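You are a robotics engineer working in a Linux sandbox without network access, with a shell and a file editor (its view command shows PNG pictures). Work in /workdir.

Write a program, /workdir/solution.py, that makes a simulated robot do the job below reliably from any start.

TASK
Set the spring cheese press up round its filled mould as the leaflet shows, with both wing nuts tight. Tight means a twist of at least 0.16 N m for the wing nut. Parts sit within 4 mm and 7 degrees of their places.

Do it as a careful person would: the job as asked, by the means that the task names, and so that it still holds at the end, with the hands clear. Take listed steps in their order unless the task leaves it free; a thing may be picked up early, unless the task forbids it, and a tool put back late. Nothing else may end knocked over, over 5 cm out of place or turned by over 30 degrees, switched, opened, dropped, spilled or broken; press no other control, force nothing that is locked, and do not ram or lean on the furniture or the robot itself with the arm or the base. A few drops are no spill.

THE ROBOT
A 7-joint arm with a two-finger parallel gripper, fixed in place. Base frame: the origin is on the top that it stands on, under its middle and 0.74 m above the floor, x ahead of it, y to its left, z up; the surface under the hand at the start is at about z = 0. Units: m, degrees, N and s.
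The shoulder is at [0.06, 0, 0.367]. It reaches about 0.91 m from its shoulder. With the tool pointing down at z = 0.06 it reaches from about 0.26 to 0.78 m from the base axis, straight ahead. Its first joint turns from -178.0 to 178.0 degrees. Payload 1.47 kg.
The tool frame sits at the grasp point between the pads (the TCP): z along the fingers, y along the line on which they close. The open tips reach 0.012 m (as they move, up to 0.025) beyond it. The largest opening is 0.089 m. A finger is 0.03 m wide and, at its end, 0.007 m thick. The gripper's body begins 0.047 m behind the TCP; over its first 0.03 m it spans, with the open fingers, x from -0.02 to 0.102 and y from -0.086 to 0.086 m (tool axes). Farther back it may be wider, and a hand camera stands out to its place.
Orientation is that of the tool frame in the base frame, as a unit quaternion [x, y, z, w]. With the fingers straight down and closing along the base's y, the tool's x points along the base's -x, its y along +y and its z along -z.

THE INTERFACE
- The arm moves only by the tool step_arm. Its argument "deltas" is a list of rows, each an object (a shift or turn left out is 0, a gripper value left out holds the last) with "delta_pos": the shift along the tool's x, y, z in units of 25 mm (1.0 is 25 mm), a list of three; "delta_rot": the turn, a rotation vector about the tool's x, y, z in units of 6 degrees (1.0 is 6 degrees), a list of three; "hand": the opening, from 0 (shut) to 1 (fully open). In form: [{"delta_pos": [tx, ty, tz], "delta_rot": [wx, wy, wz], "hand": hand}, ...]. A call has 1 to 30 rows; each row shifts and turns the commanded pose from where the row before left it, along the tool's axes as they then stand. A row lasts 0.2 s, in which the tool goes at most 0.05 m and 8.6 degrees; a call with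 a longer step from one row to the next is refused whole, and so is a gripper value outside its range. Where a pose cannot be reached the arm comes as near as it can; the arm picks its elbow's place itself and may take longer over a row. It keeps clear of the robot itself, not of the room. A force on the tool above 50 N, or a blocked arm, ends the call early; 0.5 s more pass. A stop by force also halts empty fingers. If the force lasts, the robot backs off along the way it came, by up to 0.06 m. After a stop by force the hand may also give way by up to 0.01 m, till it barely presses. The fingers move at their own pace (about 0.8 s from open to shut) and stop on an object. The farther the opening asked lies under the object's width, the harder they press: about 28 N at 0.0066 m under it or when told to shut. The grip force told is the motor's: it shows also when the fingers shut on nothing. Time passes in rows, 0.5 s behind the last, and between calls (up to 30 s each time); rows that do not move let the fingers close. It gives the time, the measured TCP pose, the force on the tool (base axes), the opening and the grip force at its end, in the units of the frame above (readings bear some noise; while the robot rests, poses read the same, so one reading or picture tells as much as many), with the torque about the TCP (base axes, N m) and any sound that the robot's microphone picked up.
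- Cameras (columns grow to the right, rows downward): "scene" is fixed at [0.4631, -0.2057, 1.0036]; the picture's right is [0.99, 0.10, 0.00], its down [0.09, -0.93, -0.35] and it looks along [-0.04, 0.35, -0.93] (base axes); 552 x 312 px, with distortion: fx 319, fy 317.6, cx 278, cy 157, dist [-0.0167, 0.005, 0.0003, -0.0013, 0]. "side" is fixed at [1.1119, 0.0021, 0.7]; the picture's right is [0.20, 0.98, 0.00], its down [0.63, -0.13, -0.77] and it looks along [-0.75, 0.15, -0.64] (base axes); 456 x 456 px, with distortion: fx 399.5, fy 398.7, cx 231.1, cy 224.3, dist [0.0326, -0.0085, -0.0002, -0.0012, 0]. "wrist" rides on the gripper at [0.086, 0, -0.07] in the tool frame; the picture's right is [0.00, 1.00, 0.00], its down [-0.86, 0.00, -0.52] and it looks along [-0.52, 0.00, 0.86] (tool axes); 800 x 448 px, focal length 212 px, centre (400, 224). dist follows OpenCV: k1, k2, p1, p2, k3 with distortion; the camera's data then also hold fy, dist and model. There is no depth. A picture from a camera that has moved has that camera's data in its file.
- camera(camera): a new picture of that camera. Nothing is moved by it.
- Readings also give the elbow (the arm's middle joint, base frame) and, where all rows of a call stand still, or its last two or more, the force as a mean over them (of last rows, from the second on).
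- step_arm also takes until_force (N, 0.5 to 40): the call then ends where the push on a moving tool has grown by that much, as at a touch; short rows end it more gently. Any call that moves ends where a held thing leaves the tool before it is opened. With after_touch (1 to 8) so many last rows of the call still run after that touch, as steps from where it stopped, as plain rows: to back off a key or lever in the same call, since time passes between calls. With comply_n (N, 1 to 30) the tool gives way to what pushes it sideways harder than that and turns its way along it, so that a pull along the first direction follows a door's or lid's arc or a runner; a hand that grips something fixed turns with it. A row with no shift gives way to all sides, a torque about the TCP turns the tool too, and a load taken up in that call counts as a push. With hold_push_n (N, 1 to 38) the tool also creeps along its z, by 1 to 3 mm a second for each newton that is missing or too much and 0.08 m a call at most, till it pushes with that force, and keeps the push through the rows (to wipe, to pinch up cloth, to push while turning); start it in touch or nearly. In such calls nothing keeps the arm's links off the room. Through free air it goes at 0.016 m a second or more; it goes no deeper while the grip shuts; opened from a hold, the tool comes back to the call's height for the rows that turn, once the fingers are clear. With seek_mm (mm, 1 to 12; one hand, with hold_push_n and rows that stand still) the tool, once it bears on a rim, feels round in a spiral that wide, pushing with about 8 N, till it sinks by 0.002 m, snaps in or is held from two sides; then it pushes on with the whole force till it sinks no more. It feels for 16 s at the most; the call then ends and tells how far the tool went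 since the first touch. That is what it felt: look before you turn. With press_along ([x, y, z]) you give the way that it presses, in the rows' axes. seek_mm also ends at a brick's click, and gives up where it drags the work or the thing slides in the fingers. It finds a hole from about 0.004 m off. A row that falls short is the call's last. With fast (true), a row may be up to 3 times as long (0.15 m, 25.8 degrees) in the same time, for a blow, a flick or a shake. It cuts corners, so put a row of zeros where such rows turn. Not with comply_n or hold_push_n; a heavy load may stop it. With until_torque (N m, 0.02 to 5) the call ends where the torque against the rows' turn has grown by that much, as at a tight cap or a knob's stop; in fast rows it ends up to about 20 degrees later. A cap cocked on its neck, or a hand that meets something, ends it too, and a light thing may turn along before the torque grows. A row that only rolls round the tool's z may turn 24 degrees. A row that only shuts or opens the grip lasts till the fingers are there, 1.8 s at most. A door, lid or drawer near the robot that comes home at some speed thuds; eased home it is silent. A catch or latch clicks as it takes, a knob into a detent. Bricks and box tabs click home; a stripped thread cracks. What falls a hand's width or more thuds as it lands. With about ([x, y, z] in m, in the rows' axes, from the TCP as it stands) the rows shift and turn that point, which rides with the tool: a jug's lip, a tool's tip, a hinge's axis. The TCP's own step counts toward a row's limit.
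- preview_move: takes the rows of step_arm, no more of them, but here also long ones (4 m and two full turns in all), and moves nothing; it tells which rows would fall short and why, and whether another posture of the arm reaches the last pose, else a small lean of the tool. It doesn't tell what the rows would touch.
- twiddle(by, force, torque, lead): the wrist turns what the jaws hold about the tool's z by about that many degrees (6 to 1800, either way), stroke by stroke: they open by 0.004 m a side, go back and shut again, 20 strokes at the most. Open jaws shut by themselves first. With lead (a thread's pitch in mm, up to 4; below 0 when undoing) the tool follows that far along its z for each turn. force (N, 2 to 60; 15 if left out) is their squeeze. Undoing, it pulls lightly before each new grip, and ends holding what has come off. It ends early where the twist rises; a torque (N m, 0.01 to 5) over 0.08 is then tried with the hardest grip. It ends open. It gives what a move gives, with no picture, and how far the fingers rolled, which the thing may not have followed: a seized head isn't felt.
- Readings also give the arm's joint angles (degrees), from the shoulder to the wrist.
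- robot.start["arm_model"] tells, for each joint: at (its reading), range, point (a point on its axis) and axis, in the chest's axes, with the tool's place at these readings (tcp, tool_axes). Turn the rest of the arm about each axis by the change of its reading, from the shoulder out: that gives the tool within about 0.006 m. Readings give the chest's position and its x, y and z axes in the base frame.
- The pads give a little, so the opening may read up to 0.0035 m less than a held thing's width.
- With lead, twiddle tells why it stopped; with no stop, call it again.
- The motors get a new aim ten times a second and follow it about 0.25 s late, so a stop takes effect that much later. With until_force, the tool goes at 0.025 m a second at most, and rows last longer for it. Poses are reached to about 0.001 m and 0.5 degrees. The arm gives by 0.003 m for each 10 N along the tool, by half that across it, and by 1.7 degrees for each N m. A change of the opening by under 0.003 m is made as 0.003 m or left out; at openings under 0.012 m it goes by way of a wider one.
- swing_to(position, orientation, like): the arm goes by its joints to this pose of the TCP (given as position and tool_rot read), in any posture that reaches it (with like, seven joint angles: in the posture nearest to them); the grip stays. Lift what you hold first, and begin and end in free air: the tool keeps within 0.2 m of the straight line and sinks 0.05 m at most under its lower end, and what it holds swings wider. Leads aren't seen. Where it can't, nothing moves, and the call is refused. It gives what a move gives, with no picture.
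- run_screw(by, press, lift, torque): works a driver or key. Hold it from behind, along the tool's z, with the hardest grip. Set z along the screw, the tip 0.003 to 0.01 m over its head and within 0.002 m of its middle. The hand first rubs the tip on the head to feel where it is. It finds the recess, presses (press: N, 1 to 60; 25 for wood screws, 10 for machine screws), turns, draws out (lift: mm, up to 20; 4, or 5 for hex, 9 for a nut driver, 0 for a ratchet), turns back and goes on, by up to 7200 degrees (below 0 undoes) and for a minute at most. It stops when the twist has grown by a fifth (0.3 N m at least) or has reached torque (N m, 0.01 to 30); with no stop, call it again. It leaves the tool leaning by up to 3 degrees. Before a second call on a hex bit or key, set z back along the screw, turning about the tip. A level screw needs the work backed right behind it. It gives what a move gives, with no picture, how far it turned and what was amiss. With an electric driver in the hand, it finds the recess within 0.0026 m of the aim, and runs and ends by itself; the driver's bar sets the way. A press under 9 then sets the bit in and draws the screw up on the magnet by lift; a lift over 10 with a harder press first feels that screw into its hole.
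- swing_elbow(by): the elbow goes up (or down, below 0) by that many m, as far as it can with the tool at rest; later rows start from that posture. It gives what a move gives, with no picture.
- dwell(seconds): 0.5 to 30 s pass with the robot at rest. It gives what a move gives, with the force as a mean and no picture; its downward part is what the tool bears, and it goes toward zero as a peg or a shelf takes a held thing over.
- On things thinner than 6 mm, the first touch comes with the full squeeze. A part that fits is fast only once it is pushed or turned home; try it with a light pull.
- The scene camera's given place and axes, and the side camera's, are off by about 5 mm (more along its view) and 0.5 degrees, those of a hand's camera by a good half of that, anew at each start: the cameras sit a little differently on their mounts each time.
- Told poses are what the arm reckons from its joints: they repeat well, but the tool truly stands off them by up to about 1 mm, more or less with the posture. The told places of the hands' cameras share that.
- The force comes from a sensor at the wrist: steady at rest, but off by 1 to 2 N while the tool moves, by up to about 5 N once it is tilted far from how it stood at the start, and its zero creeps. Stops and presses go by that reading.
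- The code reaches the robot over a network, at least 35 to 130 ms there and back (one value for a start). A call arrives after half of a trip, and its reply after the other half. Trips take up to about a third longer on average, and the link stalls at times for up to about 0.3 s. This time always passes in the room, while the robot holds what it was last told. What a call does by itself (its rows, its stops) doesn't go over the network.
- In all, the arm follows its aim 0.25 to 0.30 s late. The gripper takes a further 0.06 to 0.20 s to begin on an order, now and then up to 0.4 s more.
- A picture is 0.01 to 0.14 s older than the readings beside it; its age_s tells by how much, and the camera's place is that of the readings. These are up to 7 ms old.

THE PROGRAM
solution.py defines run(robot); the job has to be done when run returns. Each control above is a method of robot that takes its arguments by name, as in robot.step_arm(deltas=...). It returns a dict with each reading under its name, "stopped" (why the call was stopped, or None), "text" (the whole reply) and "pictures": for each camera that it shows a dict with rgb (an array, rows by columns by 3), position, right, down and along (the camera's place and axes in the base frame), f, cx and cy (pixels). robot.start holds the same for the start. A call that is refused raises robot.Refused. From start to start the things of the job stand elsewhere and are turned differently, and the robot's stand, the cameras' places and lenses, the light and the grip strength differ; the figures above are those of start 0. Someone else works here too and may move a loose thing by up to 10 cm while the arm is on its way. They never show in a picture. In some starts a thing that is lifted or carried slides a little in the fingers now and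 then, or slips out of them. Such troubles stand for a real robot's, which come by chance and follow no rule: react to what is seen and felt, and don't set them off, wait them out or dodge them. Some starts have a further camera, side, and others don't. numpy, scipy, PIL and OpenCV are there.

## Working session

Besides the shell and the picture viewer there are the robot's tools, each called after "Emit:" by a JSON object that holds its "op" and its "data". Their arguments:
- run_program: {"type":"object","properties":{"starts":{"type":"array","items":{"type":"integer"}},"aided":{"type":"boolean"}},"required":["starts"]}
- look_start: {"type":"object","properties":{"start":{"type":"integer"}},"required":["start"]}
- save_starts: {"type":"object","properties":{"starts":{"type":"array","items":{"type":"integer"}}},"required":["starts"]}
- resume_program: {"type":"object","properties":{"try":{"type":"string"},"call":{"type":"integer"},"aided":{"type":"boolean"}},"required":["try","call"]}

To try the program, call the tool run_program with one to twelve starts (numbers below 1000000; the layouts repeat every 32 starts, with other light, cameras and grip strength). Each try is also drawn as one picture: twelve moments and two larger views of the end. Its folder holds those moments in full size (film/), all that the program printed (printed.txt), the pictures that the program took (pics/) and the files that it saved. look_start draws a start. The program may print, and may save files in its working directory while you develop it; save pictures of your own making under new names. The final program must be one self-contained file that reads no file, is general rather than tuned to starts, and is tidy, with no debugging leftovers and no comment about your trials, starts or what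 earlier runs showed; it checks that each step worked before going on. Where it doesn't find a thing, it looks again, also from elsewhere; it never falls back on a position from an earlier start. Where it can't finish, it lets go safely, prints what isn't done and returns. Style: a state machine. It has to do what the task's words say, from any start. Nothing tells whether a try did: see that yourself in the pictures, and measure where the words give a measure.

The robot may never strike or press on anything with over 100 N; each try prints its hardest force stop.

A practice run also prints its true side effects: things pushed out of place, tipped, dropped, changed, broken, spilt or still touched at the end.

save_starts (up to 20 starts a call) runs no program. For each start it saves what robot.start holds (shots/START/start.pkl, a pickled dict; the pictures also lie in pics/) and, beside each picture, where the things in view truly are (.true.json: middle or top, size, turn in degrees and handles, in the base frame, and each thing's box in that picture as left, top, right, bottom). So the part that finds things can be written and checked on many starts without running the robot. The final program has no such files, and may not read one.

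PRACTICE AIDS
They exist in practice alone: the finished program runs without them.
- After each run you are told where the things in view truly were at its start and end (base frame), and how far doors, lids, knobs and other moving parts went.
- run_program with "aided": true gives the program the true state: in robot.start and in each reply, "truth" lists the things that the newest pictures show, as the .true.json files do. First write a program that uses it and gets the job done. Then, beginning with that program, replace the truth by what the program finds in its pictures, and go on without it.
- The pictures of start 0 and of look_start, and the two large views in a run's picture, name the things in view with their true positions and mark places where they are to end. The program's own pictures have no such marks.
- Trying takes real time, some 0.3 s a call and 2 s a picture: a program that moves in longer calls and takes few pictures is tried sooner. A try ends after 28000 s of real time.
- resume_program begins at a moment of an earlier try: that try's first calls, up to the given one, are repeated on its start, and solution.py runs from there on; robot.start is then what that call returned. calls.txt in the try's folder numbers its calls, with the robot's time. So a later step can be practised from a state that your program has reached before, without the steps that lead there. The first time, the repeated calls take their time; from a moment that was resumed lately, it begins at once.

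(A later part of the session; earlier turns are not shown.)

```bash
cd /workdir && cat src/c3_eyes.py src/x_debug.py; cat dev/summ.py; grep -n -i -B12 -A14 "has slipped" runs/030_start144/log.txt | cut -c1-220 | head -80
```

```text
# ---------------------------------------------------------------- finding things

def table_grid(views, reach, cell):
    """Points of the table, up to a reach beyond the places of the views."""
    places = np.array([view.camera.p[:2] for view in views])
    x, y = np.meshgrid(*(np.arange(low - reach, high + reach, cell) for low, high in zip(places.min(0), places.max(0))))
    return np.dstack([x, y, 0 * x])


def learn_table_colour(views, calibration):
    """The table is the large thing in view with the coolest colour."""
    warmth, light = np.array([view.warmth for view in views]), np.array([view.light for view in views])
    counts, levels = np.histogram(warmth[light > 3.7], np.arange(-0.5, 0.3, 0.01))
    counts = ndimage.gaussian_filter1d(counts.astype(float), 1.5)
    peaks = (counts == ndimage.maximum_filter1d(counts, 5)) & (counts > 0.15 * counts.max())
    calibration.warmth = levels[np.argmax(peaks)] + 0.005
    calibration.light = np.median(light[np.abs(warmth - calibration.warmth) < 0.05])


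def learn_mount(views, calibration):
    """Finds how the camera sits on its mount.

    The open fingers give its shift. Its turn is that by which the table's grain lies alike in all views."""
    rows = np.vstack([np.c_[view.told.R, np.eye(3)] for view in views] + [0.2 * np.eye(6)[3:]])
    to_tool = np.concatenate([view.tool.p - view.told.p for view in views] + [np.zeros(3)])
    told, calibration.offset = np.linalg.lstsq(rows, to_tool, rcond=None)[0].reshape(2, 3)
    seen = np.median([view.camera.inverse()(FingerFit(view).solve(2000).pose.p) for view in views], axis=0)

    def mount(turn):
        return Pose(told - rot(turn) @ seen, rot(turn))

    cell, turn = 1.5 * MM, np.zeros(3)
    calibration.mount = mount(turn)
    grid = table_grid(views, 0.35, cell)
    for pyramid in (1, 0):
        tops = []
        for view in views:
            pixels, eye = view.project(grid), view.camera.p
            table = cv2.erode((blur(view.warmth, 1.3) < calibration.warmth + 0.1).astype(np.float32), np.ones((5, 5)))
            good = ((sample(table, pixels) > 0.99) & (np.linalg.norm(grid - eye, axis=2) < 1.7 * eye[2])).astype(np.float32)
            light = sample(view.light, pixels) * good
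            fine, coarse = (blur(light, sigma) / (blur(good, sigma) + 1e-4) for sigma in (1, 4))
            tops.append(((128 + 127 * np.tanh(15 * (fine - coarse) * good)).astype(np.uint8),
                         cv2.erode(good.astype(np.uint8), np.ones((25, 25)))))
        matches = []
        for i, j in zip(*np.tril_indices(len(views), -1)):
            spots = cv2.goodFeaturesToTrack(tops[i][0], 60, 0.02, 15, mask=tops[i][1] & tops[j][1], blockSize=15)
            if spots is not None:
                others, found, _ = cv2.calcOpticalFlowPyrLK(tops[i][0], tops[j][0], spots, None, winSize=(31, 31), maxLevel=pyramid)
                matches.append([(view, view.project(grid[0, 0] + np.insert(cells[found > 0], 2, 0, axis=1) * cell))
                                for view, cells in ((views[i], spots), (views[j], others))])

        def misses(turn):
            calibration.mount = mount(turn)
            return np.concatenate([(a.on_table(in_a) - b.on_table(in_b))[:, :2].ravel() for (a, in_a), (b, in_b) in matches] + [turn * 0.1]) / MM

        turn = optimize.least_squares(misses, turn, loss="cauchy", f_scale=0.7, x_scale=MM).x
        calibration.mount = mount(turn)


class Chart:
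    """The table from above, put together from several views."""
    CELL = 3 * MM

    def __init__(self, views):
        self.views, self.grid = views, table_grid(views, 0.65, self.CELL)
        self.shown, self.bare = self.through(0)

    def through(self, height):
        """The cells that are in view at a height, and those through which the bare table is seen."""
        shown = self.weights(height, []) > 0
        return shown.any(0).astype(np.float32), (self.layers(height, View.bare) * shown).max(0)

    def layers(self, height, image_of):
        return np.array([sample(image_of(view), view.project(self.grid + UP * height)) for view in self.views])

    def weights(self, height, things):
        """How well each view shows each cell."""
        slants = np.array([np.linalg.norm(self.grid - view.camera.p, axis=2) / view.camera.p[2] for view in self.views])
        return (self.layers(height, lambda view: view.open_table(things)) > 0.9) * ramp(slants, 2.6, 1.3)

    def gaps(self, solids):
        return np.array([gaps(solids, row) for row in self.grid])

    def peaks(self, scores, count, span):
        rows, columns = np.nonzero((scores == ndimage.maximum_filter(scores, span)) & (scores > 0))
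        order = np.argsort(-scores[rows, columns])[:count]
        return list(zip(rows[order], columns[order]))

    def footprints(self, kind, solids):
        """Likely poses of a large part, with their scores: the table is covered under it and bare round it."""
        size = np.arange(-90, 91) * self.CELL
        cells = np.dstack([*np.meshgrid(size, size), np.zeros((len(size), len(size)))])
        bare = np.maximum(self.bare, self.through({LEAFLET: 0, FOLLOWER: SHOULDER}.get(kind, kind.height - 2 * MM))[1])
        covered = self.shown * (1 - bare)

        def share(image, zone):
            return cv2.filter2D(image, -1, zone / zone.sum(), borderType=cv2.BORDER_CONSTANT)

        best, yaws = np.zeros((2, *bare.shape))
        for yaw in [0] if kind.is_round else range(0, 360 if kind is LEAFLET else 180, 4):
            gap = gaps(Part(kind, Pose(np.zeros(3), spin(yaw))).solids()[:1], cells - UP)
            inside, band = (gap < -2 * MM) & (gap > -0.04), (gap > 4 * MM) & (gap < 0.016)
            if kind is LEAFLET:    # only its front and one of its corners need show
                depth, along = cells @ level(yaw + 90) + kind.width / 2, cells @ level(yaw)
                corners = [share(bare, band & (depth > 0) & (depth < 0.04) & (side * along > 0)) *
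                           share(covered, inside & (depth < 0.04) & (side * along > kind.length / 2 - 0.03)) for side in (-1, 1)]
                scores = (share(covered, inside & (depth < 0.04)) * share(bare, band & (depth < 0)) * np.maximum(*corners)) ** 2
            else:
                scores = share(covered, inside) * share(bare, band)
            best, yaws = np.maximum(best, scores), np.where(scores > best, yaw, yaws)
        best *= self.gaps(solids) > 0.01
        return [(best[cell], [resting(kind, self.grid[cell], tipped(yaws[cell], lean)) for lean in kind.leans])
                for cell in self.peaks(best, 6, 21)]

    def cue(self, kind, view):
        """Where a view shows a spot like a small part: brass for a nut, dark for a collar, sparkling for a spring."""
        dark = ramp(surroundings(view.light) - view.light, 0.15, 0.5)
        grey = ramp(view.warmth - surroundings(view.warmth), 0.03, 0.14)
        return blur(view.likeness(kind) * {NUT: 1, COLLAR: dark, SPRING: grey * (1 - dark)}[kind], 1)

    def spots(self, kind, solids, things):
        """Likely places of a small part, with their scores and the poses that it may have there."""
        height = min(kind.height, kind.width) / 2
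        weights = self.weights(height, things)
        cue = (self.layers(height, lambda view: self.cue(kind, view)) * weights).sum(0) / (weights.sum(0) + 0.5)
        scores = 1.7 * (blur(cue, 1.5) - blur(cue, 6)) * (blur(self.bare, 10) > 0.5) * (self.gaps(solids) > 4 * MM)
        return [(scores[cell], ways_to_rest(kind, self.grid[cell])) for cell in self.peaks(scores, 6, 9)]


class Eyes:
    """Finds the parts in pictures and notes their poses in the world."""
    LEAST_MERIT = {BASE: 0.3, LEAFLET: 0.14, DISH: 0.18, MOULD: 0.28, FOLLOWER: 0.28, BAR: 0.35, SPRING: 0.14, COLLAR: 0.25, NUT: 0.25}
    LEAST_QUALITY = {BASE: 0.17, DISH: 0.27, MOULD: 0.27, FOLLOWER: 0.25, BAR: 0.5, SPRING: 0.17, COLLAR: 0.2, NUT: 0.17}
    LEAST_ON_PRESS = (0.4, 0.27)    # for the large parts, and for those on a rod

    def __init__(self, arm, world):
        self.arm, self.world, self.calibration = arm, world, Calibration()
        self.strictness = 1.0    # is lowered while the search goes badly

    def look(self):
        return View(self.arm.picture(), self.arm.pose, self.arm.width, self.calibration)

    def placed(self, but=()):
        return [part for part in self.world.known() + [self.world.leaflet] if part.pose is not None and part not in but]

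    def things(self, but=()):
        return [(part.pose, SHAPES[part.kind]) for part in self.placed(but)]

    def fit(self, part, prior, views, shift, turn, lift=0.3 * MM, tries=600):
        """Fits a resting part that may be off its prior pose by a shift, a turn round the upright, and a lift."""
        turn = 0 if part.kind.is_round and prior.lean < 20 else turn
        lean = np.degrees(lift / max(part.kind.length, 0.06))
        frame = Pose(prior(UP * part.kind.height / 2))
        return best_fit(part.kind, prior, frame, (shift, shift, lift, lean, lean, turn), views, self.things([part]), tries)

    def candidates(self, part, chart):
        """Poses that a part may have on the table, the likeliest first."""
        others = self.placed([part] + self.world.steps * (part is self.world.base))
        solids = [STAND_PLATE] + self.world.backdrop() + [solid for other in others for solid in other.solids()]
        large = part.kind.width > 0.025
        found = []
        for score, priors in chart.footprints(part.kind, solids) if large else chart.spots(part.kind, solids, self.things()):
            fits = [self.fit(part, prior, chart.views, *((8 * MM, 3) if large else (4 * MM, 15))) for prior in priors]
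            fit = max(fits, key=lambda fit: fit.quality)
            found.append((score * fit.quality, fit.pose))
        trace("  CANDIDATES", part.kind.name, [round(float(merit), 2) for merit, _ in found])
        least = self.LEAST_MERIT[part.kind] * self.strictness
        return [pose for merit, pose in sorted(found, key=lambda entry: -entry[0]) if merit > least]

    def get_bearings(self, views):
        """Learns the camera and finds the base and the leaflet. Returns the chart of the views."""
        learn_table_colour(views, self.calibration)
        learn_mount(views, self.calibration)
        trace("  MOUNT", self.calibration.mount.p * 1e3, np.degrees(rotvec(self.calibration.mount.R)), self.calibration.warmth, self.calibration.light)
        world, chart = self.world, Chart(views)
        for part in (world.base, world.leaflet):
            for pose in self.candidates(part, chart)[:1]:
                turned = part.kind is BASE and part.pose is not None and abs(wrap(pose.yaw - part.pose.yaw)) > 90
                world.place(part, pose @ Pose(np.zeros(3), spin(180 * turned)))
        return chart

    def search(self, views):
        """Finds the loose parts, the large ones first, and the bare spots between them."""
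        world = self.world
        loose = [part for part in world.steps if not part.fitted]
        for part in loose:
            part.pose = None
        chart = self.get_bearings(views)
        for kind in (BAR, FOLLOWER, DISH, MOULD, NUT, COLLAR, SPRING):
            parts = [part for part in loose if part.kind is kind]
            poses = self.candidates(parts[0], chart) if parts else []
            for part in reversed(parts):    # if one of a pair is missing, it is the one that was last in the hand
                part.pose = poses[0] if poses else None
                poses = [pose for pose in poses if apart(Part(kind, pose).middle, part.middle) > 0.014]
        known = chart.gaps([STAND_PLATE] + [solid for part in self.placed() for solid in part.solids()]) < 0.03
        margin = ndimage.distance_transform_edt((blur(chart.bare, 2) > 0.5) | known) * chart.CELL
        spots = np.dstack([chart.grid, margin])[::10, ::10].reshape(-1, 4)
        world.bare_spots = spots[spots[:, 3] > 0.05]
        trace("  FOUND", world)

    def accept(self, part, fit, least=None):
        """Notes a fit's pose if the fit is good, and says whether it is."""
        trace("  FIT", part.kind.name, fit)
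        good = fit.quality > (least or self.LEAST_QUALITY[part.kind])
        if good:
            self.world.place(part, fit.pose)
        return good

    def find_on_press(self, part, priors, views):
        """Whether a part is seen near one of the given poses."""
        fits = [self.fit(part, prior, views, 4 * MM, 15, 3 * MM) for prior in priors]
        return self.accept(part, max(fits, key=lambda fit: fit.quality), self.LEAST_ON_PRESS[bool(part.rod)])

    def find(self, part, view):
        """Fits a part close to where it is believed to be; a small one may have tipped over."""
        kind = part.kind
        shift, turn = {BASE: (2 * MM, 1), BAR: (5 * MM, 4)}.get(kind, (5 * MM, 10))
        if part.on_table:
            fit = self.fit(part, part.at_rest(), [view], shift, turn, tries=2000)
            if part.rod and fit.quality < 0.45:
                others = [self.fit(part, prior, [view], shift, 15) for prior in ways_to_rest(kind, part.middle)]
                fit = max([fit] + [other for other in others if other.quality > 1.25 * fit.quality], key=lambda fit: fit.quality)
        else:
            fit = self.fit(part, part.pose, [view], shift, turn, 2 * MM, 2000)
        if not self.accept(part, fit):
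            raise Setback(f"the {kind.name} is not where it was")

    def in_hand(self, part, hold, view):
        """The held part's pose in the tool frame; it may have slid down or turned a little between the pads."""
        frame = Pose(view.tool(UP * 0.015), spin(heading(np.cross(UP, view.tool.R[:, 1]))))
        spread = (1.5 * MM, 0.7 * MM, 3 * MM, 1.5, 2, 1)
        if part.kind is DISH:
            spread = (2.5 * MM, 2.5 * MM, 3 * MM, 2, 2, 3)
        if part.rod:
            spread = (0.4 * MM, 0.5 * MM, 2 * MM, 0.5, 1, 8 if part.kind is NUT else 0)
        fit = best_fit(part.kind, view.tool @ hold, frame, spread, [view], self.things([part]), 2000)
        trace("  HAND", part.kind.name, fit)
        if fit.quality > self.LEAST_QUALITY[part.kind]:
            hold = view.tool.inverse() @ fit.pose
        view.in_the_way.append((view.tool @ hold, SHAPES[part.kind]))
        return hold

    def on_seat(self, part, view):
        """Whether a part is seen in its place in the press."""
        height = part.pose.p[2] if part.kind is NUT else part.kind.seat
        part.pose = Pose(self.world.seat(part).p * FLAT + UP * height, spin(part.pose.yaw))
        self.find(self.world.base, view)
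        prior = Pose(self.world.seat(part).p * FLAT + UP * height, part.pose.R)
        fit = self.fit(part, prior, [view], 0.6 * MM if part.rod else 2.5 * MM, 20 if part.kind is NUT else 1, 2 * MM, 2000)
        return self.accept(part, fit, self.LEAST_ON_PRESS[bool(part.rod)]) and self.world.seated(part)


import pickle as _pickle
np.set_printoptions(precision=4, suppress=True, linewidth=250)
_state = {"n": 0, "truth": [], "old": []}
def _err(kind, pose):
    t = true_near(kind, pose(UP * kind.height / 2), _state["truth"] + _state["old"] * (not any(t["name"] == _NAMES[kind.name] for t in _state["truth"]))) if _state["truth"] else None
    if not t: return f"at {np.round(pose(UP * kind.height / 2), 4)} yaw {pose.yaw:.0f} lean {pose.lean:.0f}"
    b = true_pose(kind, t); mid = UP * kind.height / 2
    return f"err {np.round((pose(mid) - b(mid)) * 1e3, 1)} yaw {0 if kind.is_round and pose.lean < 45 else wrap(pose.yaw - b.yaw, 180):.1f} lean {pose.lean:.0f}/{t['tilt']}"
def _text(x):
    if isinstance(x, Fit): return f"q {x.quality:.2f} " + _err(x.kind, x.pose)
    if isinstance(x, World):
        keep = _state["truth"]; _state["truth"] = _state["old"]
        out = "".join(f"\n    {p.kind.name} " + (_err(p.kind, p.pose) if p.pose else "NONE") for p in [x.base, x.leaflet] + x.steps if not p.fitted)
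        _state["truth"] = keep; return out
    return str(x)
def trace(*a):
    if a[0] == "STATE": _state["tag"] = f"{a[1]} {a[2]}"
    with open("log.txt", "a") as f: f.write(" ".join(map(_text, a)) + "\n")
def _logged(name):
    inner = getattr(Arm, name)
    def outer(self, *a, **k):
        try: return inner(self, *a, **k)
        finally:
            r = self.reply
            trace(f"  {r['time_s']:.1f} {name} p", self.pose.p, "e", np.round((self.pose.p - self.aim.p) * 1e3, 1), np.round(np.degrees(rotvec(self.pose.R @ self.aim.R.T)), 1), "F", self.force, "T", self.torque, "w", self.width, np.round(np.degrees(self.q)).astype(int), (self.stopped or "")[:70], r.get("sound", ""), list(k.items()) or "")
    setattr(Arm, name, outer)
_read = Arm.read
def _read2(self, reply): self.reply = reply; _read(self, reply)
Arm.read = _read2
for _n in ("follow", "swing", "set_jaws", "rest"): _logged(_n)
def _picture(self, tag=""):
    r = self.robot.camera(camera="wrist"); _state["n"] += 1; _state["truth"] = r.get("truth", [])
    if _state["n"] == 1: trace("KEYS", list(r), list(r["pictures"]["wrist"]))
    if _state.get("tag", "").split()[0] not in ("survey", "look_round") or _state.get("prev", "") != _state.get("tag"): _state["old"] = []
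    _state["prev"] = _state.get("tag")
    for t in _state["truth"]: _state["old"] = [o for o in _state["old"] if not (o["name"] == t["name"] and apart(o["centre"], t["centre"]) < 0.01)] + [t]
    pic = dict(r["pictures"]["wrist"]); pic["png"] = cv2.imencode(".png", pic.pop("rgb")[:, :, ::-1])[1]
    _pickle.dump(dict(pic=pic, truth=_state["truth"], width=self.width, tag=tag or _state.get("tag", ""), q=self.q, belief=_belief()), open(f"p{_state['n']:03d}.pkl", "wb"))
    trace("  PIC", _state["n"], tag)
    return r["pictures"]["wrist"]
Arm.picture = _picture
_NAMES = {"base": "press base", "drip dish": "drip dish", "mould": "filled cheese mould", "follower": "cheese follower", "cross bar": "cross bar", "spring": "press spring", "collar": "thrust collar", "wing nut": "wing nut", "leaflet": "cheese press leaflet"}
def true_pose(kind, t):
    c = np.array(t["centre"])
    if kind is BASE or kind is LEAFLET: return Pose(c * FLAT, spin(t["yaw"]))
    R = spin(t["yaw"]) @ rot([np.radians(t["tilt"] if t["tilt"] > 45 else 0), 0, 0])
    return Pose(c - R[:, 2] * kind.height / 2, R)
def true_near(kind, p, truth=None):
    T = [t for t in (truth or _state["truth"]) if t["name"] == _NAMES[kind.name]]
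    return min(T, key=lambda t: np.linalg.norm(np.array(t["centre"]) - p)) if T else None
_job_init = Job.__init__
def _job_init2(self, robot): _job_init(self, robot); _state["job"] = self
Job.__init__ = _job_init2
def _belief():
    j = _state["job"]; w = j.world; P = [w.base, w.leaflet] + w.steps
    return dict(parts=[(p.pose and (p.pose.p, p.pose.R), p.fitted) for p in P], part=P.index(j.part) if j.part else None, hold=j.hold and (j.hold.p, j.hold.R), tool=(j.arm.pose.p, j.arm.pose.R))
import sys, re, glob, numpy as np
for run in sorted(glob.glob(f"/workdir/runs/{sys.argv[1]}*")):
    try: L = open(run + "/log.txt").read().split("\n")
    except FileNotFoundError: continue
    tag, probes, out, t = "", [], [], 0; fmax = (0, ""); tq = []
    for i, l in enumerate(L):
        if l.startswith("STATE"):
            tag = l[6:]
            if tag.startswith("enter"): probes.append([tag[6:9], 0])
            if tag.startswith(("inspect", "relocate")): out.append(f"{t} {tag}")
        m = re.match(r"  ([\d.]+) (follow|swing|set_jaws|rest) .* F \[([^\]]*)\] T \[([^\]]*)\]", l)
        if m:
            t = m[1]; f = np.linalg.norm(np.array(m[3].split(), float))
            if f > fmax[0]: fmax = (round(f, 1), f"{t} {tag}")
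            if "thud" in l or "crack" in l: out.append(f"{t} {tag} SOUND " + l[-90:])
        if l.startswith("LOWER"): probes[-1][1] += 1
        if l.startswith("SETBACK"): out.append(f"{t} {tag}: {l}")
        if l.startswith("STROKE") and "True" in l: tq.append(re.search(r"\[([^\]]*)\]", l)[1].split()[2])
        m = re.match(r"  (FIT|HAND) (.*) q ([\d.]+) (err \[([^\]]*)\] yaw (\S+) lean (\d+)/(\d+))?", l)
        if m:
            bad = m[4] and (np.linalg.norm(np.array(m[5].split(), float)[:2]) > 3 or abs(float(m[5].split()[2])) > 4 or abs(float(m[6])) > 8 or abs(int(m[7]) - int(m[8])) > 5)
            if bad or float(m[3]) < 0.28: out.append(f"{t} {tag}: {l.strip()}")
        m = re.match(r"    (.*?) (NONE|err \[([^\]]*)\] yaw (\S+) lean (\d+)/(\d+))", l)
        if m and (tag.startswith("survey") or m[1] in ("base", "leaflet")) and (m[2] == "NONE" or np.linalg.norm(np.array(m[3].split(), float)) > 6 or abs(int(m[5]) - int(m[6])) > 5 or abs(float(m[4])) > 15): out.append(f"{t} {tag}: {l.strip()}")
    print(run.split("/")[-1], "probes", " ".join(f"{a}{b}" for a, b in probes if b > 1) or "-", "| maxF", fmax, "| torques", tq)
    for o in out[:int(sys.argv[2]) if len(sys.argv) > 2 else 12]: print("    ", o[:170])
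65-STATE plan drip dish
66-STATE pick drip dish
67-  62.1 set_jaws p [0.1297 0.3532 0.3102] e [0.4 0.  0.2] [-0.  -0.1 -0. ] F [ 0.1 -0.1  0.4] T [0.02 0.01 0.  ] w 0.0237 [ 78 -20   1 140   0  60 -60]   
68-  65.5 swing p [ 0.2412 -0.021   0.1373] e [-0.2 -0.2  0.3] [0.2 0.  0.1] F [0.1 0.  0.2] T [ 0.   -0.01  0.  ] w 0.0237 [ -6 -16   1 169  -2  48  -4]   
69-  PIC 11 
70-  FIT drip dish q 0.60 err [-0.3 -0.9 -0.2] yaw 0.0 lean 0/0
71-  69.0 follow p [ 0.2401 -0.0209  0.0674] e [-0.6  0.5  0.4] [0.1 0.  0.1] F [-0.2  0.   0.4] T [ 0.02 -0.04  0.02] w 0.0237 [ -7   4   1 168  -4  27  -2]   [('until_force', 8)]
72-  PIC 12 
73-  FIT drip dish q 0.54 err [-0.1 -0.6 -0.6] yaw 0.0 lean 0/0
74-  71.0 follow p [ 0.241  -0.0214  0.0376] e [ 0.2 -0.3  0.6] [0.2 0.  0.1] F [0.1 0.  0.3] T [ 0.01 -0.01  0.01] w 0.0237 [ -6  14   0 167  -6  19   0]   [('until_force', 8)]
75-  72.2 set_jaws p [ 0.2407 -0.0214  0.0375] e [-0.1 -0.3  0.5] [0.1 0.1 0.1] F [-0.4 -0.1  0.5] T [-0.06  0.03  0.02] w 0.0045 [ -6  14   0 167  -6  20   0]   
76-  73.3 follow p [ 0.2397 -0.0209  0.0622] e [-1.1  0.2  0.2] [0.1 0.  0.1] F [-0.1  0.  -1.1] T [-0.05 -0.01 -0.01] w 0.0019 [ -7   6   1 168  -5  26  -1]   
77:SETBACK the drip dish has slipped
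78-STATE recover drip dish
79-  74.3 rest p [ 0.2402 -0.021   0.0621] e [-0.6  0.1  0.1] [0.2 0.  0.2] F [ 0.  -0.1 -1. ] T [-0.05 -0.02  0.  ] w 0.0019 [ -7   6   1 168  -5  26  -1]   
80-  77.7 follow p [ 0.2403 -0.0215  0.2632] e [ 0.1 -0.5  0.2] [-0.1 -0.  -0.1] F [-0.2  0.  -1. ] T [-0.06 -0.04  0.  ] w 0.0019 [ -6 -38   1 159  -1  79  -5]   
81-STATE survey drip dish
82-  79.3 set_jaws p [ 0.2406 -0.0215  0.2631] e [ 0.4 -0.5  0.1] [-0.3 -0.  -0.2] F [-0.1 -0.1  0.3] T [ 0.02 -0.04 -0.01] w 0.089 [ -6 -38   1 159  -1  79  -5]   
83-  PIC 13 
84-  81.0 swing p [0.397  0.1277 0.3096] e [ 0.   0.8 -0.4] [0.  0.1 0.2] F [0.  0.  0.5] T [ 0.02 -0.01  0.  ] w 0.089 [ 21 -20   0 140   0  60  35]   
85-  PIC 14 
86-  83.7 swing p [0.4477 0.1857 0.3103] e [ 0.  -0.4  0.3] [-0.2 -0.  -0.1] F [0.1 0.  0.8] T [-0.04  0.05  0.01] w 0.089 [ 23 -21   0 151  33  26 -54]   
87-  PIC 15 
88-  85.2 swing p [0.3196 0.3799 0.3094] e [ 0.   0.2 -0.6] [ 0.1 -0.1  0. ] F [0.  0.1 0.8] T [-0.06  0.01  0.01] w 0.089 [ 53 -15   0 146  34  25 -56]   
89-  PIC 16 
90-  87.5 swing p [0.0984 0.4282 0.31  ] e [ 0.8 -0.1  0. ] [-0.   0.2  0.2] F [ 0.1 -0.1  0.6] T [-0.02 -0.01  0.01] w 0.089 [ 81 -21   1 151  34  27 -56]   
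91-  PIC 17 
--
245-  235.3 swing p [0.4803 0.2188 0.1998] e [ 0.2 -0.2 -0.2] [ 0.1  0.2 -0.2] F [-0.3  0.1  0.7] T [-0.02 -0.04  0.01] w 0.0461 [ 29  11  -1 126   1  43 -71]   
246-  236.5 follow p [0.48   0.2187 0.1297] e [-0.1 -0.3  0.1] [ 0.1  0.2 -0.2] F [-0.4  0.1  0.8] T [-0.01 -0.05  0.01] w 0.0461 [ 28  20   0 128   1  33 -71]   
247-  PIC 34 
248-  FIT cross bar q 0.77 err [-0.3 -0.3 -0.4] yaw 0.5 lean 0/0
249-  240.1 follow p [0.4803 0.2197 0.0593] e [ 0.6 -0.  -0.3] [ 0.1  0.2 -0.2] F [-0.4  0.1  0.7] T [-0.02 -0.07  0.01] w 0.0461 [ 28  31   0 126   0  23 -71]   [('until_force', 8)]
250-  PIC 35 
251-  FIT cross bar q 0.77 err [-0.1  0.3 -0.5] yaw 0.5 lean 0/0
252-  242.0 follow p [0.4805 0.2205 0.0298] e [0.6 0.2 0.2] [ 0.1  0.2 -0.2] F [0.  0.1 0.9] T [ 0.   -0.02  0.01] w 0.0461 [ 27  36   0 125   0  19 -71]   [('until_force', 8)]
253-  243.2 set_jaws p [0.48   0.2205 0.0298] e [0.1 0.2 0.2] [-0.3 -0.2 -0.2] F [-0.4 -0.2  2.4] T [-0.32 -0.13  0.01] w 0.0301 [ 28  36   0 125   0  19 -70]   
254-  244.2 follow p [0.4802 0.2205 0.0549] e [0.3 0.2 0.3] [-0.3 -0.2 -0.2] F [-0.2  0.   0.8] T [ 0.01 -0.04  0.  ] w 0.0301 [ 28  31   0 126   0  22 -70]   
255-STATE carry cross bar
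256-  245.2 follow p [0.4795 0.2214 0.0618] e [0. 0. 0.] [0. 0. 0.] F [-0.3  0.1  0.7] T [-0.01 -0.05  0.01] w 0.0179 [ 28  30   0 127   0  23 -70] stopped in row 1: the held thing left the tool; the commanded pose is   
257:SETBACK the cross bar has slipped
258-STATE recover cross bar
259-  246.2 rest p [0.4795 0.2214 0.0617] e [ 0.   0.  -0.1] [0. 0. 0.] F [-0.5  0.1  0.6] T [-0.02 -0.07  0.  ] w 0.0179 [ 28  30   0 127   0  23 -70]   
260-  249.6 follow p [0.4795 0.2206 0.2634] e [ 0.  -0.8  0.4] [0. 0. 0.] F [-0.2 -0.1  0.7] T [ 0.02 -0.03  0.01] w 0.0179 [ 27   5   1 122   0  53 -70]   
261-STATE survey cross bar
262-  251.2 set_jaws p [0.4796 0.2208 0.2634] e [ 0.1 -0.6  0.4] [0. 0. 0.] F [-0.3  0.   0.9] T [ 0.01 -0.05  0.01] w 0.089 [ 27   5   1 122  -1  53 -70]   
263-  PIC 36 
264-  255.2 swing p [ 0.4193 -0.0197  0.31  ] e [-0.3 -0.   0. ] [ 0.2 -0.2 -0.3] F [-0.2  0.   0.8] T [-0.01 -0.02  0.01] w 0.089 [ -5 -20   2 140   1  60  84]   
265-  PIC 37 
266-  256.8 swing p [0.4898 0.0141 0.3106] e [-0.1  0.1  0.6] [-0.1  0.1  0.2] F [-0.1  0.   0.8] T [0.03 0.03 0.01] w 0.089 [  5 -21   0 151 -33  26  55]   
267-  PIC 38 
268-  258.2 swing p [0.4506 0.2441 0.3106] e [-0.1  1.2  0.6] [ 0.2 -0.1  0.1] F [ 0.  -0.1  0.9] T [0.01 0.08 0.01] w 0.089 [ 33 -15   2 146 -33  25  55]   
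269-  PIC 39 
270-  259.9 swing p [0.2622 0.3791 0.3102] e [-0.6 -0.   0.2] [ 0.2  0.  -0. ] F [-0.1  0.   1. ] T [-0.04  0.06  0.  ] w 0.089 [ 62 -22   2 152 -32  25  54]   
271-  PIC 40 
```

```bash
cd /workdir && python3 dev/track.py runs/030_start144 "drip dish" 2>&1 | head -20; cat dev/track.py dev/sheet.py; grep -h -A6 "STATE pick drip dish" -r runs/0[23]*/log.txt -A12 | grep -E "set_jaws|follow" | grep -oE "w 0\.00[0-9]+" | sort | uniq -c
```

```text
import sys,glob,pickle,numpy as np
run=sys.argv[1]; names=sys.argv[2:]
last={}
for f in sorted(glob.glob(f'runs/{run}/p*.pkl')):
    d=pickle.load(open(f,'rb'))
    for t in d['truth']:
        if any(n in t['name'] for n in names):
            k=t['name']; v=(tuple(np.round(t['centre'],4)),t['yaw'],t['tilt'])
            if last.get(k)!=v: print(f[-8:],d['tag'],k,v); last[k]=v
import sys, pickle, cv2, numpy as np, glob
def load(f):
    d = pickle.load(open(f, "rb")); d["pic"]["rgb"] = cv2.imdecode(d["pic"]["png"], 1)[:, :, ::-1].copy(); return d
def sheet(ims, cols, out="/tmp/sheet.png"):
    h = max(i.shape[0] for i in ims); w = max(i.shape[1] for i in ims)
    ims = [cv2.copyMakeBorder(i, 0, h - i.shape[0] + 2, 0, w - i.shape[1] + 2, cv2.BORDER_CONSTANT) for i in ims]
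    while len(ims) % cols: ims.append(np.zeros_like(ims[0]))
    cv2.imwrite(out, np.vstack([np.hstack(ims[i:i + cols]) for i in range(0, len(ims), cols)])[:, :, ::-1])
if __name__ == "__main__":
    run, cols, mode = sys.argv[1], int(sys.argv[2]), sys.argv[3]
    ims = []
    for n in sys.argv[4:]:
        d = load(f"/workdir/runs/{run}/p{int(n):03d}.pkl"); im = d["pic"]["rgb"]
        if mode == "mid": im = im[60:400, 230:570].copy()
        if mode == "zoom": im = cv2.resize(im[130:350, 290:510], None, fx=2, fy=2, interpolation=cv2.INTER_CUBIC)
        cv2.putText(im, f"{n} {d['tag']}", (4, 14), 0, 0.45, (255, 0, 0), 1); ims.append(im)
    sheet(ims, cols)
      1 w 0.0019
      3 w 0.0035
      2 w 0.0036
      7 w 0.0039
      3 w 0.004
      5 w 0.0043
      5 w 0.0044
      9 w 0.0045
      3 w 0.0046
     24 w 0.0047
     49 w 0.0048
     23 w 0.0049
      8 w 0.005
```

```bash
cd /workdir && grep -h -B3 -A2 "drip dish has slipped" runs/0[123]*/log.txt | cut -c1-230
```

```text
  71.0 follow p [ 0.241  -0.0214  0.0376] e [ 0.2 -0.3  0.6] [0.2 0.  0.1] F [0.1 0.  0.3] T [ 0.01 -0.01  0.01] w 0.0237 [ -6  14   0 167  -6  19   0]   [('until_force', 8)]
  72.2 set_jaws p [ 0.2407 -0.0214  0.0375] e [-0.1 -0.3  0.5] [0.1 0.1 0.1] F [-0.4 -0.1  0.5] T [-0.06  0.03  0.02] w 0.0045 [ -6  14   0 167  -6  20   0]   
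  73.3 follow p [ 0.2397 -0.0209  0.0622] e [-1.1  0.2  0.2] [0.1 0.  0.1] F [-0.1  0.  -1.1] T [-0.05 -0.01 -0.01] w 0.0019 [ -7   6   1 168  -5  26  -1]   
SETBACK the drip dish has slipped
STATE recover drip dish
  74.3 rest p [ 0.2402 -0.021   0.0621] e [-0.6  0.1  0.1] [0.2 0.  0.2] F [ 0.  -0.1 -1. ] T [-0.05 -0.02  0.  ] w 0.0019 [ -7   6   1 168  -5  26  -1]   
```

```bash
cd /workdir && python3 dev/track.py 030_start144 "drip dish" | head; python3 dev/sheet.py 030_start144 2 full 12 13 14 22; cat runs/030_start144/calls.txt | sed -n 25,45p; grep -n "STATE pick drip" -A14 runs/030_start144/log.txt | sed -n 17,40p | cut -c1-200
```

```text
p001.pkl look_round None drip dish ((np.float64(0.233), np.float64(0.032), np.float64(0.01)), 88.0, 0)
p013.pkl survey drip dish drip dish ((np.float64(0.241), np.float64(0.025), np.float64(0.01)), 78.0, 0)
p021.pkl align drip dish drip dish ((np.float64(0.302), np.float64(0.236), np.float64(0.234)), 158.0, 5)
p022.pkl align drip dish drip dish ((np.float64(0.301), np.float64(0.23), np.float64(0.068)), 158.0, 1)
p023.pkl check_fit drip dish drip dish ((np.float64(0.301), np.float64(0.23), np.float64(0.042)), 158.0, 0)
p028.pkl check_fit mould drip dish ((np.float64(0.3), np.float64(0.23), np.float64(0.042)), 158.0, 0)
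p074.pkl check_fit wing nut drip dish ((np.float64(0.301), np.float64(0.229), np.float64(0.042)), 158.0, 0)
p082.pkl check_fit wing nut drip dish ((np.float64(0.3), np.float64(0.229), np.float64(0.042)), 158.0, 0)
p084.pkl run_down wing nut drip dish ((np.float64(0.301), np.float64(0.229), np.float64(0.042)), 158.0, 0)
p085.pkl run_down wing nut drip dish ((np.float64(0.301), np.float64(0.228), np.float64(0.042)), 158.0, 0)
25 65.5 s swing_to
26 65.5 s camera
27 69.0 s step_arm
28 69.1 s camera
29 71.0 s step_arm
30 72.2 s step_arm
31 73.3 s step_arm
32 74.3 s dwell
33 77.7 s step_arm
34 79.3 s step_arm
35 79.4 s camera
36 81.0 s swing_to
37 81.1 s camera
38 83.7 s swing_to
39 83.8 s camera
40 85.2 s swing_to
41 85.3 s camera
42 87.5 s swing_to
43 87.6 s camera
44 89.1 s swing_to
45 89.2 s camera
119:STATE pick drip dish
120-  121.4 set_jaws p [0.0922 0.3584 0.3099] e [ 0.7 -0.1 -0.1] [ 0.3 -0.   0. ] F [-0.2 -0.1  0.5] T [ 0.02 -0.03  0.  ] w 0.024 [ 83 -20   2 140   1  60 -86]   
121-  122.6 swing p [0.0978 0.418  0.3601] e [ 0.2 -0.2  0.1] [ 0.1 -0.  -0.1] F [-0.1 -0.3  0.7] T [ 0.02 -0.02 -0.01] w 0.024 [ 82 -11   2 123   0  68 -86]   
122-  126.3 swing p [0.4493 0.1581 0.36  ] e [0.  0.2 0. ] [-0.  0. -0.] F [-0.3  0.6  0.6] T [-0.07 -0.04  0.01] w 0.024 [ 26 -11  -4 123  -1  68  23]   
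123-  128.0 swing p [0.2492 0.0764 0.1371] e [ 0.  -0.2  0.2] [ 0.2 -0.3 -0. ] F [-0.1  0.   0.4] T [ 0.01 -0.02  0.01] w 0.024 [ 24 -13  -7 166   6  46  12]   
124-  PIC 19 
125-  FIT drip dish q 0.57 err [ 0.1 -0.2 -0.1] yaw 0.0 lean 0/0
126-  131.6 follow p [0.2489 0.0774 0.0669] e [-0.2  0.1 -0. ] [0.1 0.  0.1] F [-0.2  0.   0.4] T [ 0.02 -0.06  0.  ] w 0.024 [ 25   7  -6 165  15  28   4]   [('until_force', 8)]
127-  PIC 20 
128-  FIT drip dish q 0.43 err [ 0.1  0.2 -0.7] yaw 0.0 lean 0/0
129-  133.5 follow p [0.2492 0.0775 0.0367] e [ 0.1 -0.2 -0.2] [0.1 0.  0.1] F [-0.2 -0.1  0.3] T [ 0.02 -0.03 -0.01] w 0.024 [ 23  16  -2 163  22  22   0]   [('until_force', 8)]
130-  134.9 set_jaws p [0.2492 0.0776 0.0366] e [ 0.1 -0.1 -0.3] [ 0.2  0.  -0. ] F [-0.2  0.3  0.4] T [ 0.08 -0.03  0.  ] w 0.0045 [ 23  16  -2 163  22  22  -1]   
131-  135.9 follow p [0.2493 0.0778 0.0618] e [ 0.2  0.1 -0.1] [ 0.2 -0.1  0.1] F [-0.2  0.1 -0.8] T [ 0.05 -0.06  0.  ] w 0.0045 [ 25   8  -5 164  17  27   4]   
132-STATE carry drip dish
133-  137.3 follow p [0.2489 0.0777 0.1401] e [-0.2 -0.   0.4] [ 0.2 -0.1  0.1] F [-0.2  0.  -1. ] T [ 0.08 -0.05 -0.01] w 0.0035 [ 24 -13  -7 166   6  47  12]   
```

View /tmp/sheet.png

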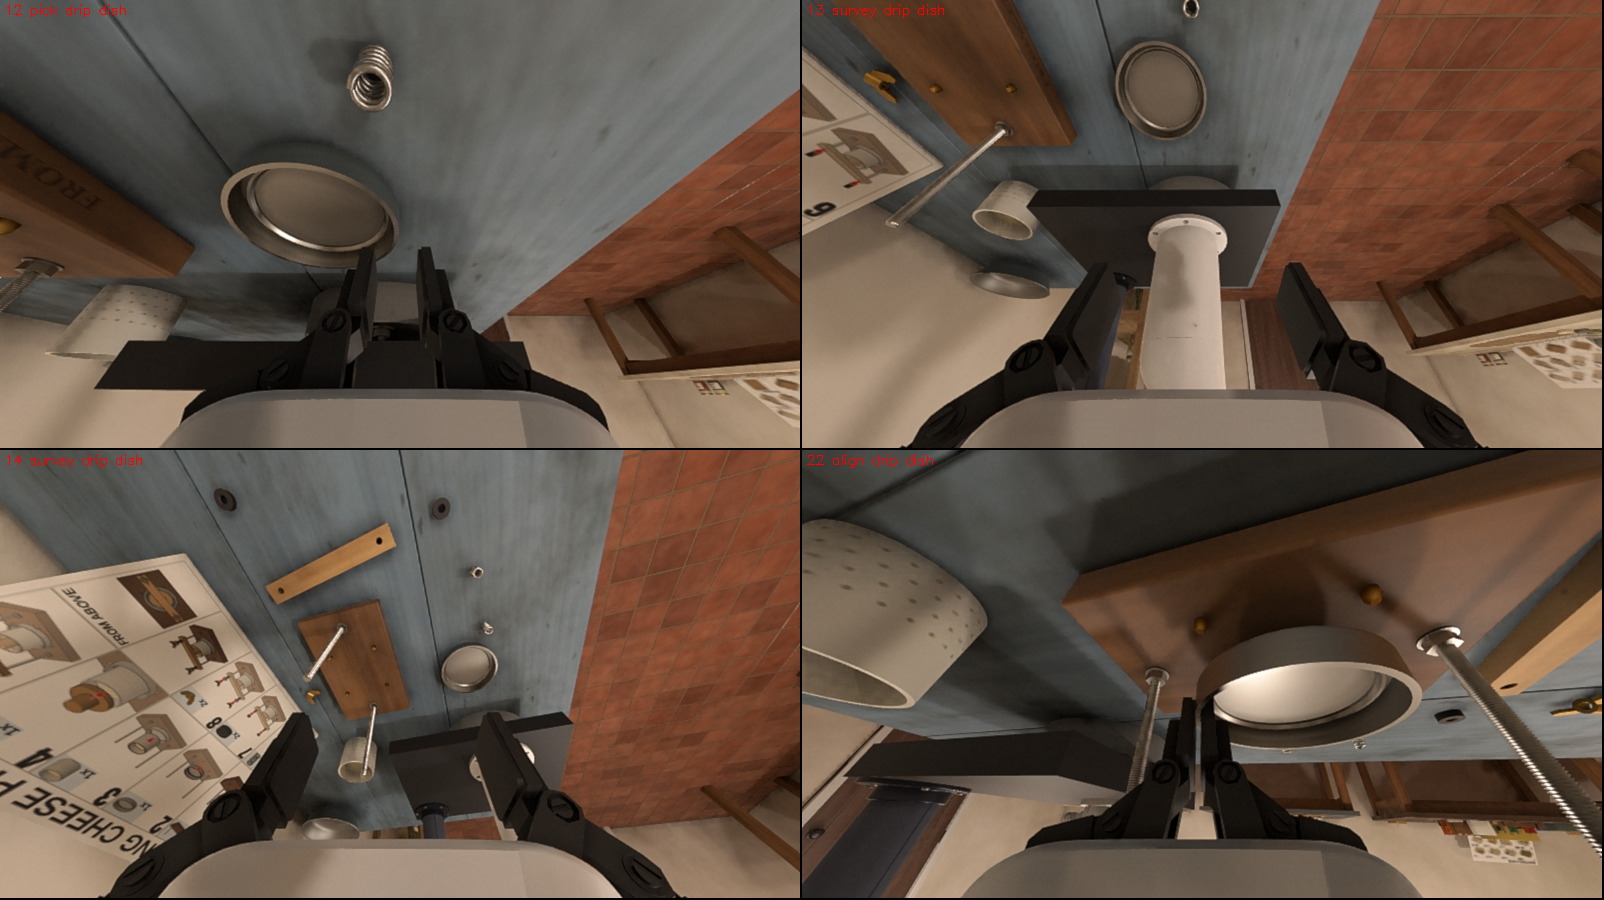

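```bash
cd /workdir && grep -h -oE "w -?0\.00(0|1|2)[0-9]* " -r runs/*/log.txt | sort | uniq -c; grep -h -E "w -?0\.0 " -r runs/*/log.txt | head -5 | cut -c1-200; grep -H -E "w -?0\.00(0|1|2)[0-9]* " -r runs/*/log.txt | cut -c1-200 | head -20; python3 dev/slips.py 0 | tail -40
```

```text
      3 w 0.0019 
      6 w 0.0026 
      5 w 0.0027 
      2 w 0.0029 
    drip dish err [-1.7  1.8 -0.1] yaw 0.0 lean 0/0
    mould err [-0.2 -0.5  0. ] yaw 0.0 lean 0/0
    follower err [-3.  -1.5 -0.2] yaw 0.0 lean 0/0
    spring err [-3.5 -0.7 -0. ] yaw 0.0 lean 0/0
    spring err [-2.5 -1.3  0. ] yaw 0.0 lean 0/0
runs/020_start4/log.txt:  79.4 swing p [ 0.4742 -0.0713  0.3604] e [ 0.3 -0.4  0.4] [ 0.2 -0.1  0.1] F [ 0.3 -0.1 -1.1] T [-0.05  0.04 -0.01] w 0.0029 [-13 -11   3 123   1  68 -10]   
runs/020_start4/log.txt:  81.6 swing p [0.4255 0.2072 0.3597] e [-0.2  0.9 -0.3] [ 0.  -0.2  0.1] F [ 0.3  0.2 -1.5] T [ 0.   -0.01  0.02] w 0.0029 [ 28 -11   2 123   0  68 -82]   
runs/020_start4/log.txt:  82.9 swing p [0.4647 0.2285 0.2599] e [0.1 0.3 0.3] [-0.   0.1  0.1] F [ 0.   0.1 -1. ] T [ 0.03 -0.05  0.01] w 0.0026 [ 30   8   7 120 -23  61 -61]   
runs/020_start4/log.txt:  90.4 follow p [0.467  0.2253 0.0965] e [-0.1  0.2  0.1] [-0.1  0.1 -0.1] F [ 0.2  0.1 -1. ] T [ 0.03 -0.02  0.  ] w 0.0026 [ 34  29   2 121 -32  44 -50]   [('until_force', 8)
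runs/020_start4/log.txt:  91.7 follow p [0.4661 0.2258 0.086 ] e [-0.4 -0.3  0.1] [-0.1 -0.  -0.1] F [ 0.4 -0.1 -1.1] T [0.05 0.01 0.01] w 0.0026 [ 35  30   2 120 -33  43 -49]   [('until_force', 8)]
runs/020_start4/log.txt:  92.6 follow p [0.4662 0.2258 0.0843] e [-0.3 -0.3 -0.6] [-0.3 -0.1 -0.1] F [ 0.   0.  -1.1] T [ 0.03 -0.05  0.01] w 0.0026 [ 35  30   2 120 -33  43 -49]   
runs/020_start4/log.txt:  95.2 follow p [0.466  0.2264 0.0755] e [-0.5  0.3  0.6] [-0.1 -0.  -0.1] F [ 0.2 -0.2 -1.1] T [ 0.06 -0.04  0.  ] w 0.0026 [ 35  32   1 120 -34  42 -48]   [('until_force', 7)
runs/020_start4/log.txt:  96.7 follow p [0.4662 0.2259 0.0708] e [-0.3 -0.2  0.5] [-0.1 -0.  -0.1] F [ 0.2  0.  -0.5] T [ 0.04 -0.01 -0.01] w 0.0026 [ 35  32   1 120 -34  41 -48]   [('until_force', 4)
runs/025_start138/log.txt:  91.0 follow p [0.3756 0.1752 0.0959] e [ 0.1 -0.5  0.4] [-0.1 -0.2  0. ] F [ 0.8 -1.1 -0.8] T [ 0.08  0.09 -0.06] w 0.0027 [ 22  20   0 134  19  47  25]   [('until_force', 
runs/025_start138/log.txt:  92.2 follow p [0.375  0.1759 0.0871] e [-0.1 -0.2  0.6] [-0.   0.1  0.1] F [ 1.2 -1.  -0.8] T [ 0.09  0.14 -0.04] w 0.0027 [ 22  21   1 134  19  45  24]   [('until_force', 
runs/025_start138/log.txt:  93.0 follow p [0.3749 0.1757 0.0855] e [-0.2 -0.4  0. ] [-0.   0.2  0. ] F [ 1.1 -1.2 -0.9] T [ 0.1   0.13 -0.05] w 0.0027 [ 22  21   1 134  19  44  24]   
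runs/025_start138/log.txt:  95.6 follow p [0.3754 0.1756 0.0756] e [ 0.3 -0.5  0.1] [-0.   0.1  0.1] F [ 1.  -1.2 -1. ] T [ 0.11  0.14 -0.06] w 0.0027 [ 24  23  -1 134  21  43  23]   [('until_force', 
runs/025_start138/log.txt:  96.8 follow p [0.3755 0.1757 0.0719] e [ 0.4 -0.4  0.5] [-0.   0.1  0.1] F [ 0.8 -1.2 -0.3] T [ 0.1   0.1  -0.07] w 0.0027 [ 24  24  -1 134  21  43  22]   [('until_force', 
runs/030_start144/log.txt:  73.3 follow p [ 0.2397 -0.0209  0.0622] e [-1.1  0.2  0.2] [0.1 0.  0.1] F [-0.1  0.  -1.1] T [-0.05 -0.01 -0.01] w 0.0019 [ -7   6   1 168  -5  26  -1]   
runs/030_start144/log.txt:  74.3 rest p [ 0.2402 -0.021   0.0621] e [-0.6  0.1  0.1] [0.2 0.  0.2] F [ 0.  -0.1 -1. ] T [-0.05 -0.02  0.  ] w 0.0019 [ -7   6   1 168  -5  26  -1]   
runs/030_start144/log.txt:  77.7 follow p [ 0.2403 -0.0215  0.2632] e [ 0.1 -0.5  0.2] [-0.1 -0.  -0.1] F [-0.2  0.  -1. ] T [-0.06 -0.04  0.  ] w 0.0019 [ -6 -38   1 159  -1  79  -5]   
015_start6 stand_up wing nut hand [ 0.416 -0.418  0.138] -> []
016_start12 align follower hand None -> [([0.139, 0.28, 0.022], 0)]
018_start12 carry follower hand [0.135 0.283 0.192] -> [([0.128, 0.287, 0.022], 0)]
018_start12 pick cross bar hand [0.066 0.531 0.054] -> []
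018_start5 carry mould hand [0.242 0.182 0.14 ] -> [([0.238, 0.193, 0.036], 0)]
018_start5 stand_up wing nut hand [ 0.417 -0.377  0.058] -> [([0.386, -0.34, 0.008], 90)]
020_start4 carry cross bar hand [0.363 0.067 0.14 ] -> [([0.389, 0.067, 0.009], 0)]
020_start9 carry cross bar hand [ 0.124 -0.305  0.14 ] -> []
021_start14 pick cross bar hand [0.368 0.164 0.055] -> []
021_start14 carry spring hand [0.328 0.393 0.191] -> [([0.336, 0.401, 0.014], 0)]
021_start15 pick drip dish hand [0.222 0.135 0.062] -> [([0.182, 0.169, 0.01], 0)]
021_start15 carry mould hand [0.233 0.396 0.208] -> [([0.203, 0.44, 0.036], 0)]
021_start22 pick wing nut hand [ 0.294 -0.711  0.053] -> [([0.094, -0.534, 0.008], 90)]
022_start20 carry cross bar hand [0.195 0.397 0.055] -> [([0.192, 0.407, 0.009], 0)]
022_start25 stand_up wing nut hand [-0.04   0.535  0.059] -> [([-0.048, 0.438, 0.007], 121)]
025_start132 carry mould hand [0.152 0.276 0.2  ] -> [([0.127, 0.281, 0.036], 0)]
025_start133 carry mould hand [0.324 0.261 0.2  ] -> [([0.324, 0.262, 0.036], 0)]
025_start133 carry follower hand [ 0.624 -0.202  0.14 ] -> [([0.628, -0.198, 0.022], 0)]
025_start133 pick cross bar hand [ 0.431 -0.357  0.055] -> [([0.43, -0.36, 0.009], 0)]
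030_start141 carry mould hand [0.216 0.219 0.14 ] -> [([0.224, 0.223, 0.036], 0)]
030_start144 pick drip dish hand [ 0.24  -0.021  0.062] -> [([0.241, 0.025, 0.01], 0)]
030_start144 carry cross bar hand [0.48  0.221 0.062] -> [([0.477, 0.22, 0.009], 0)]
```

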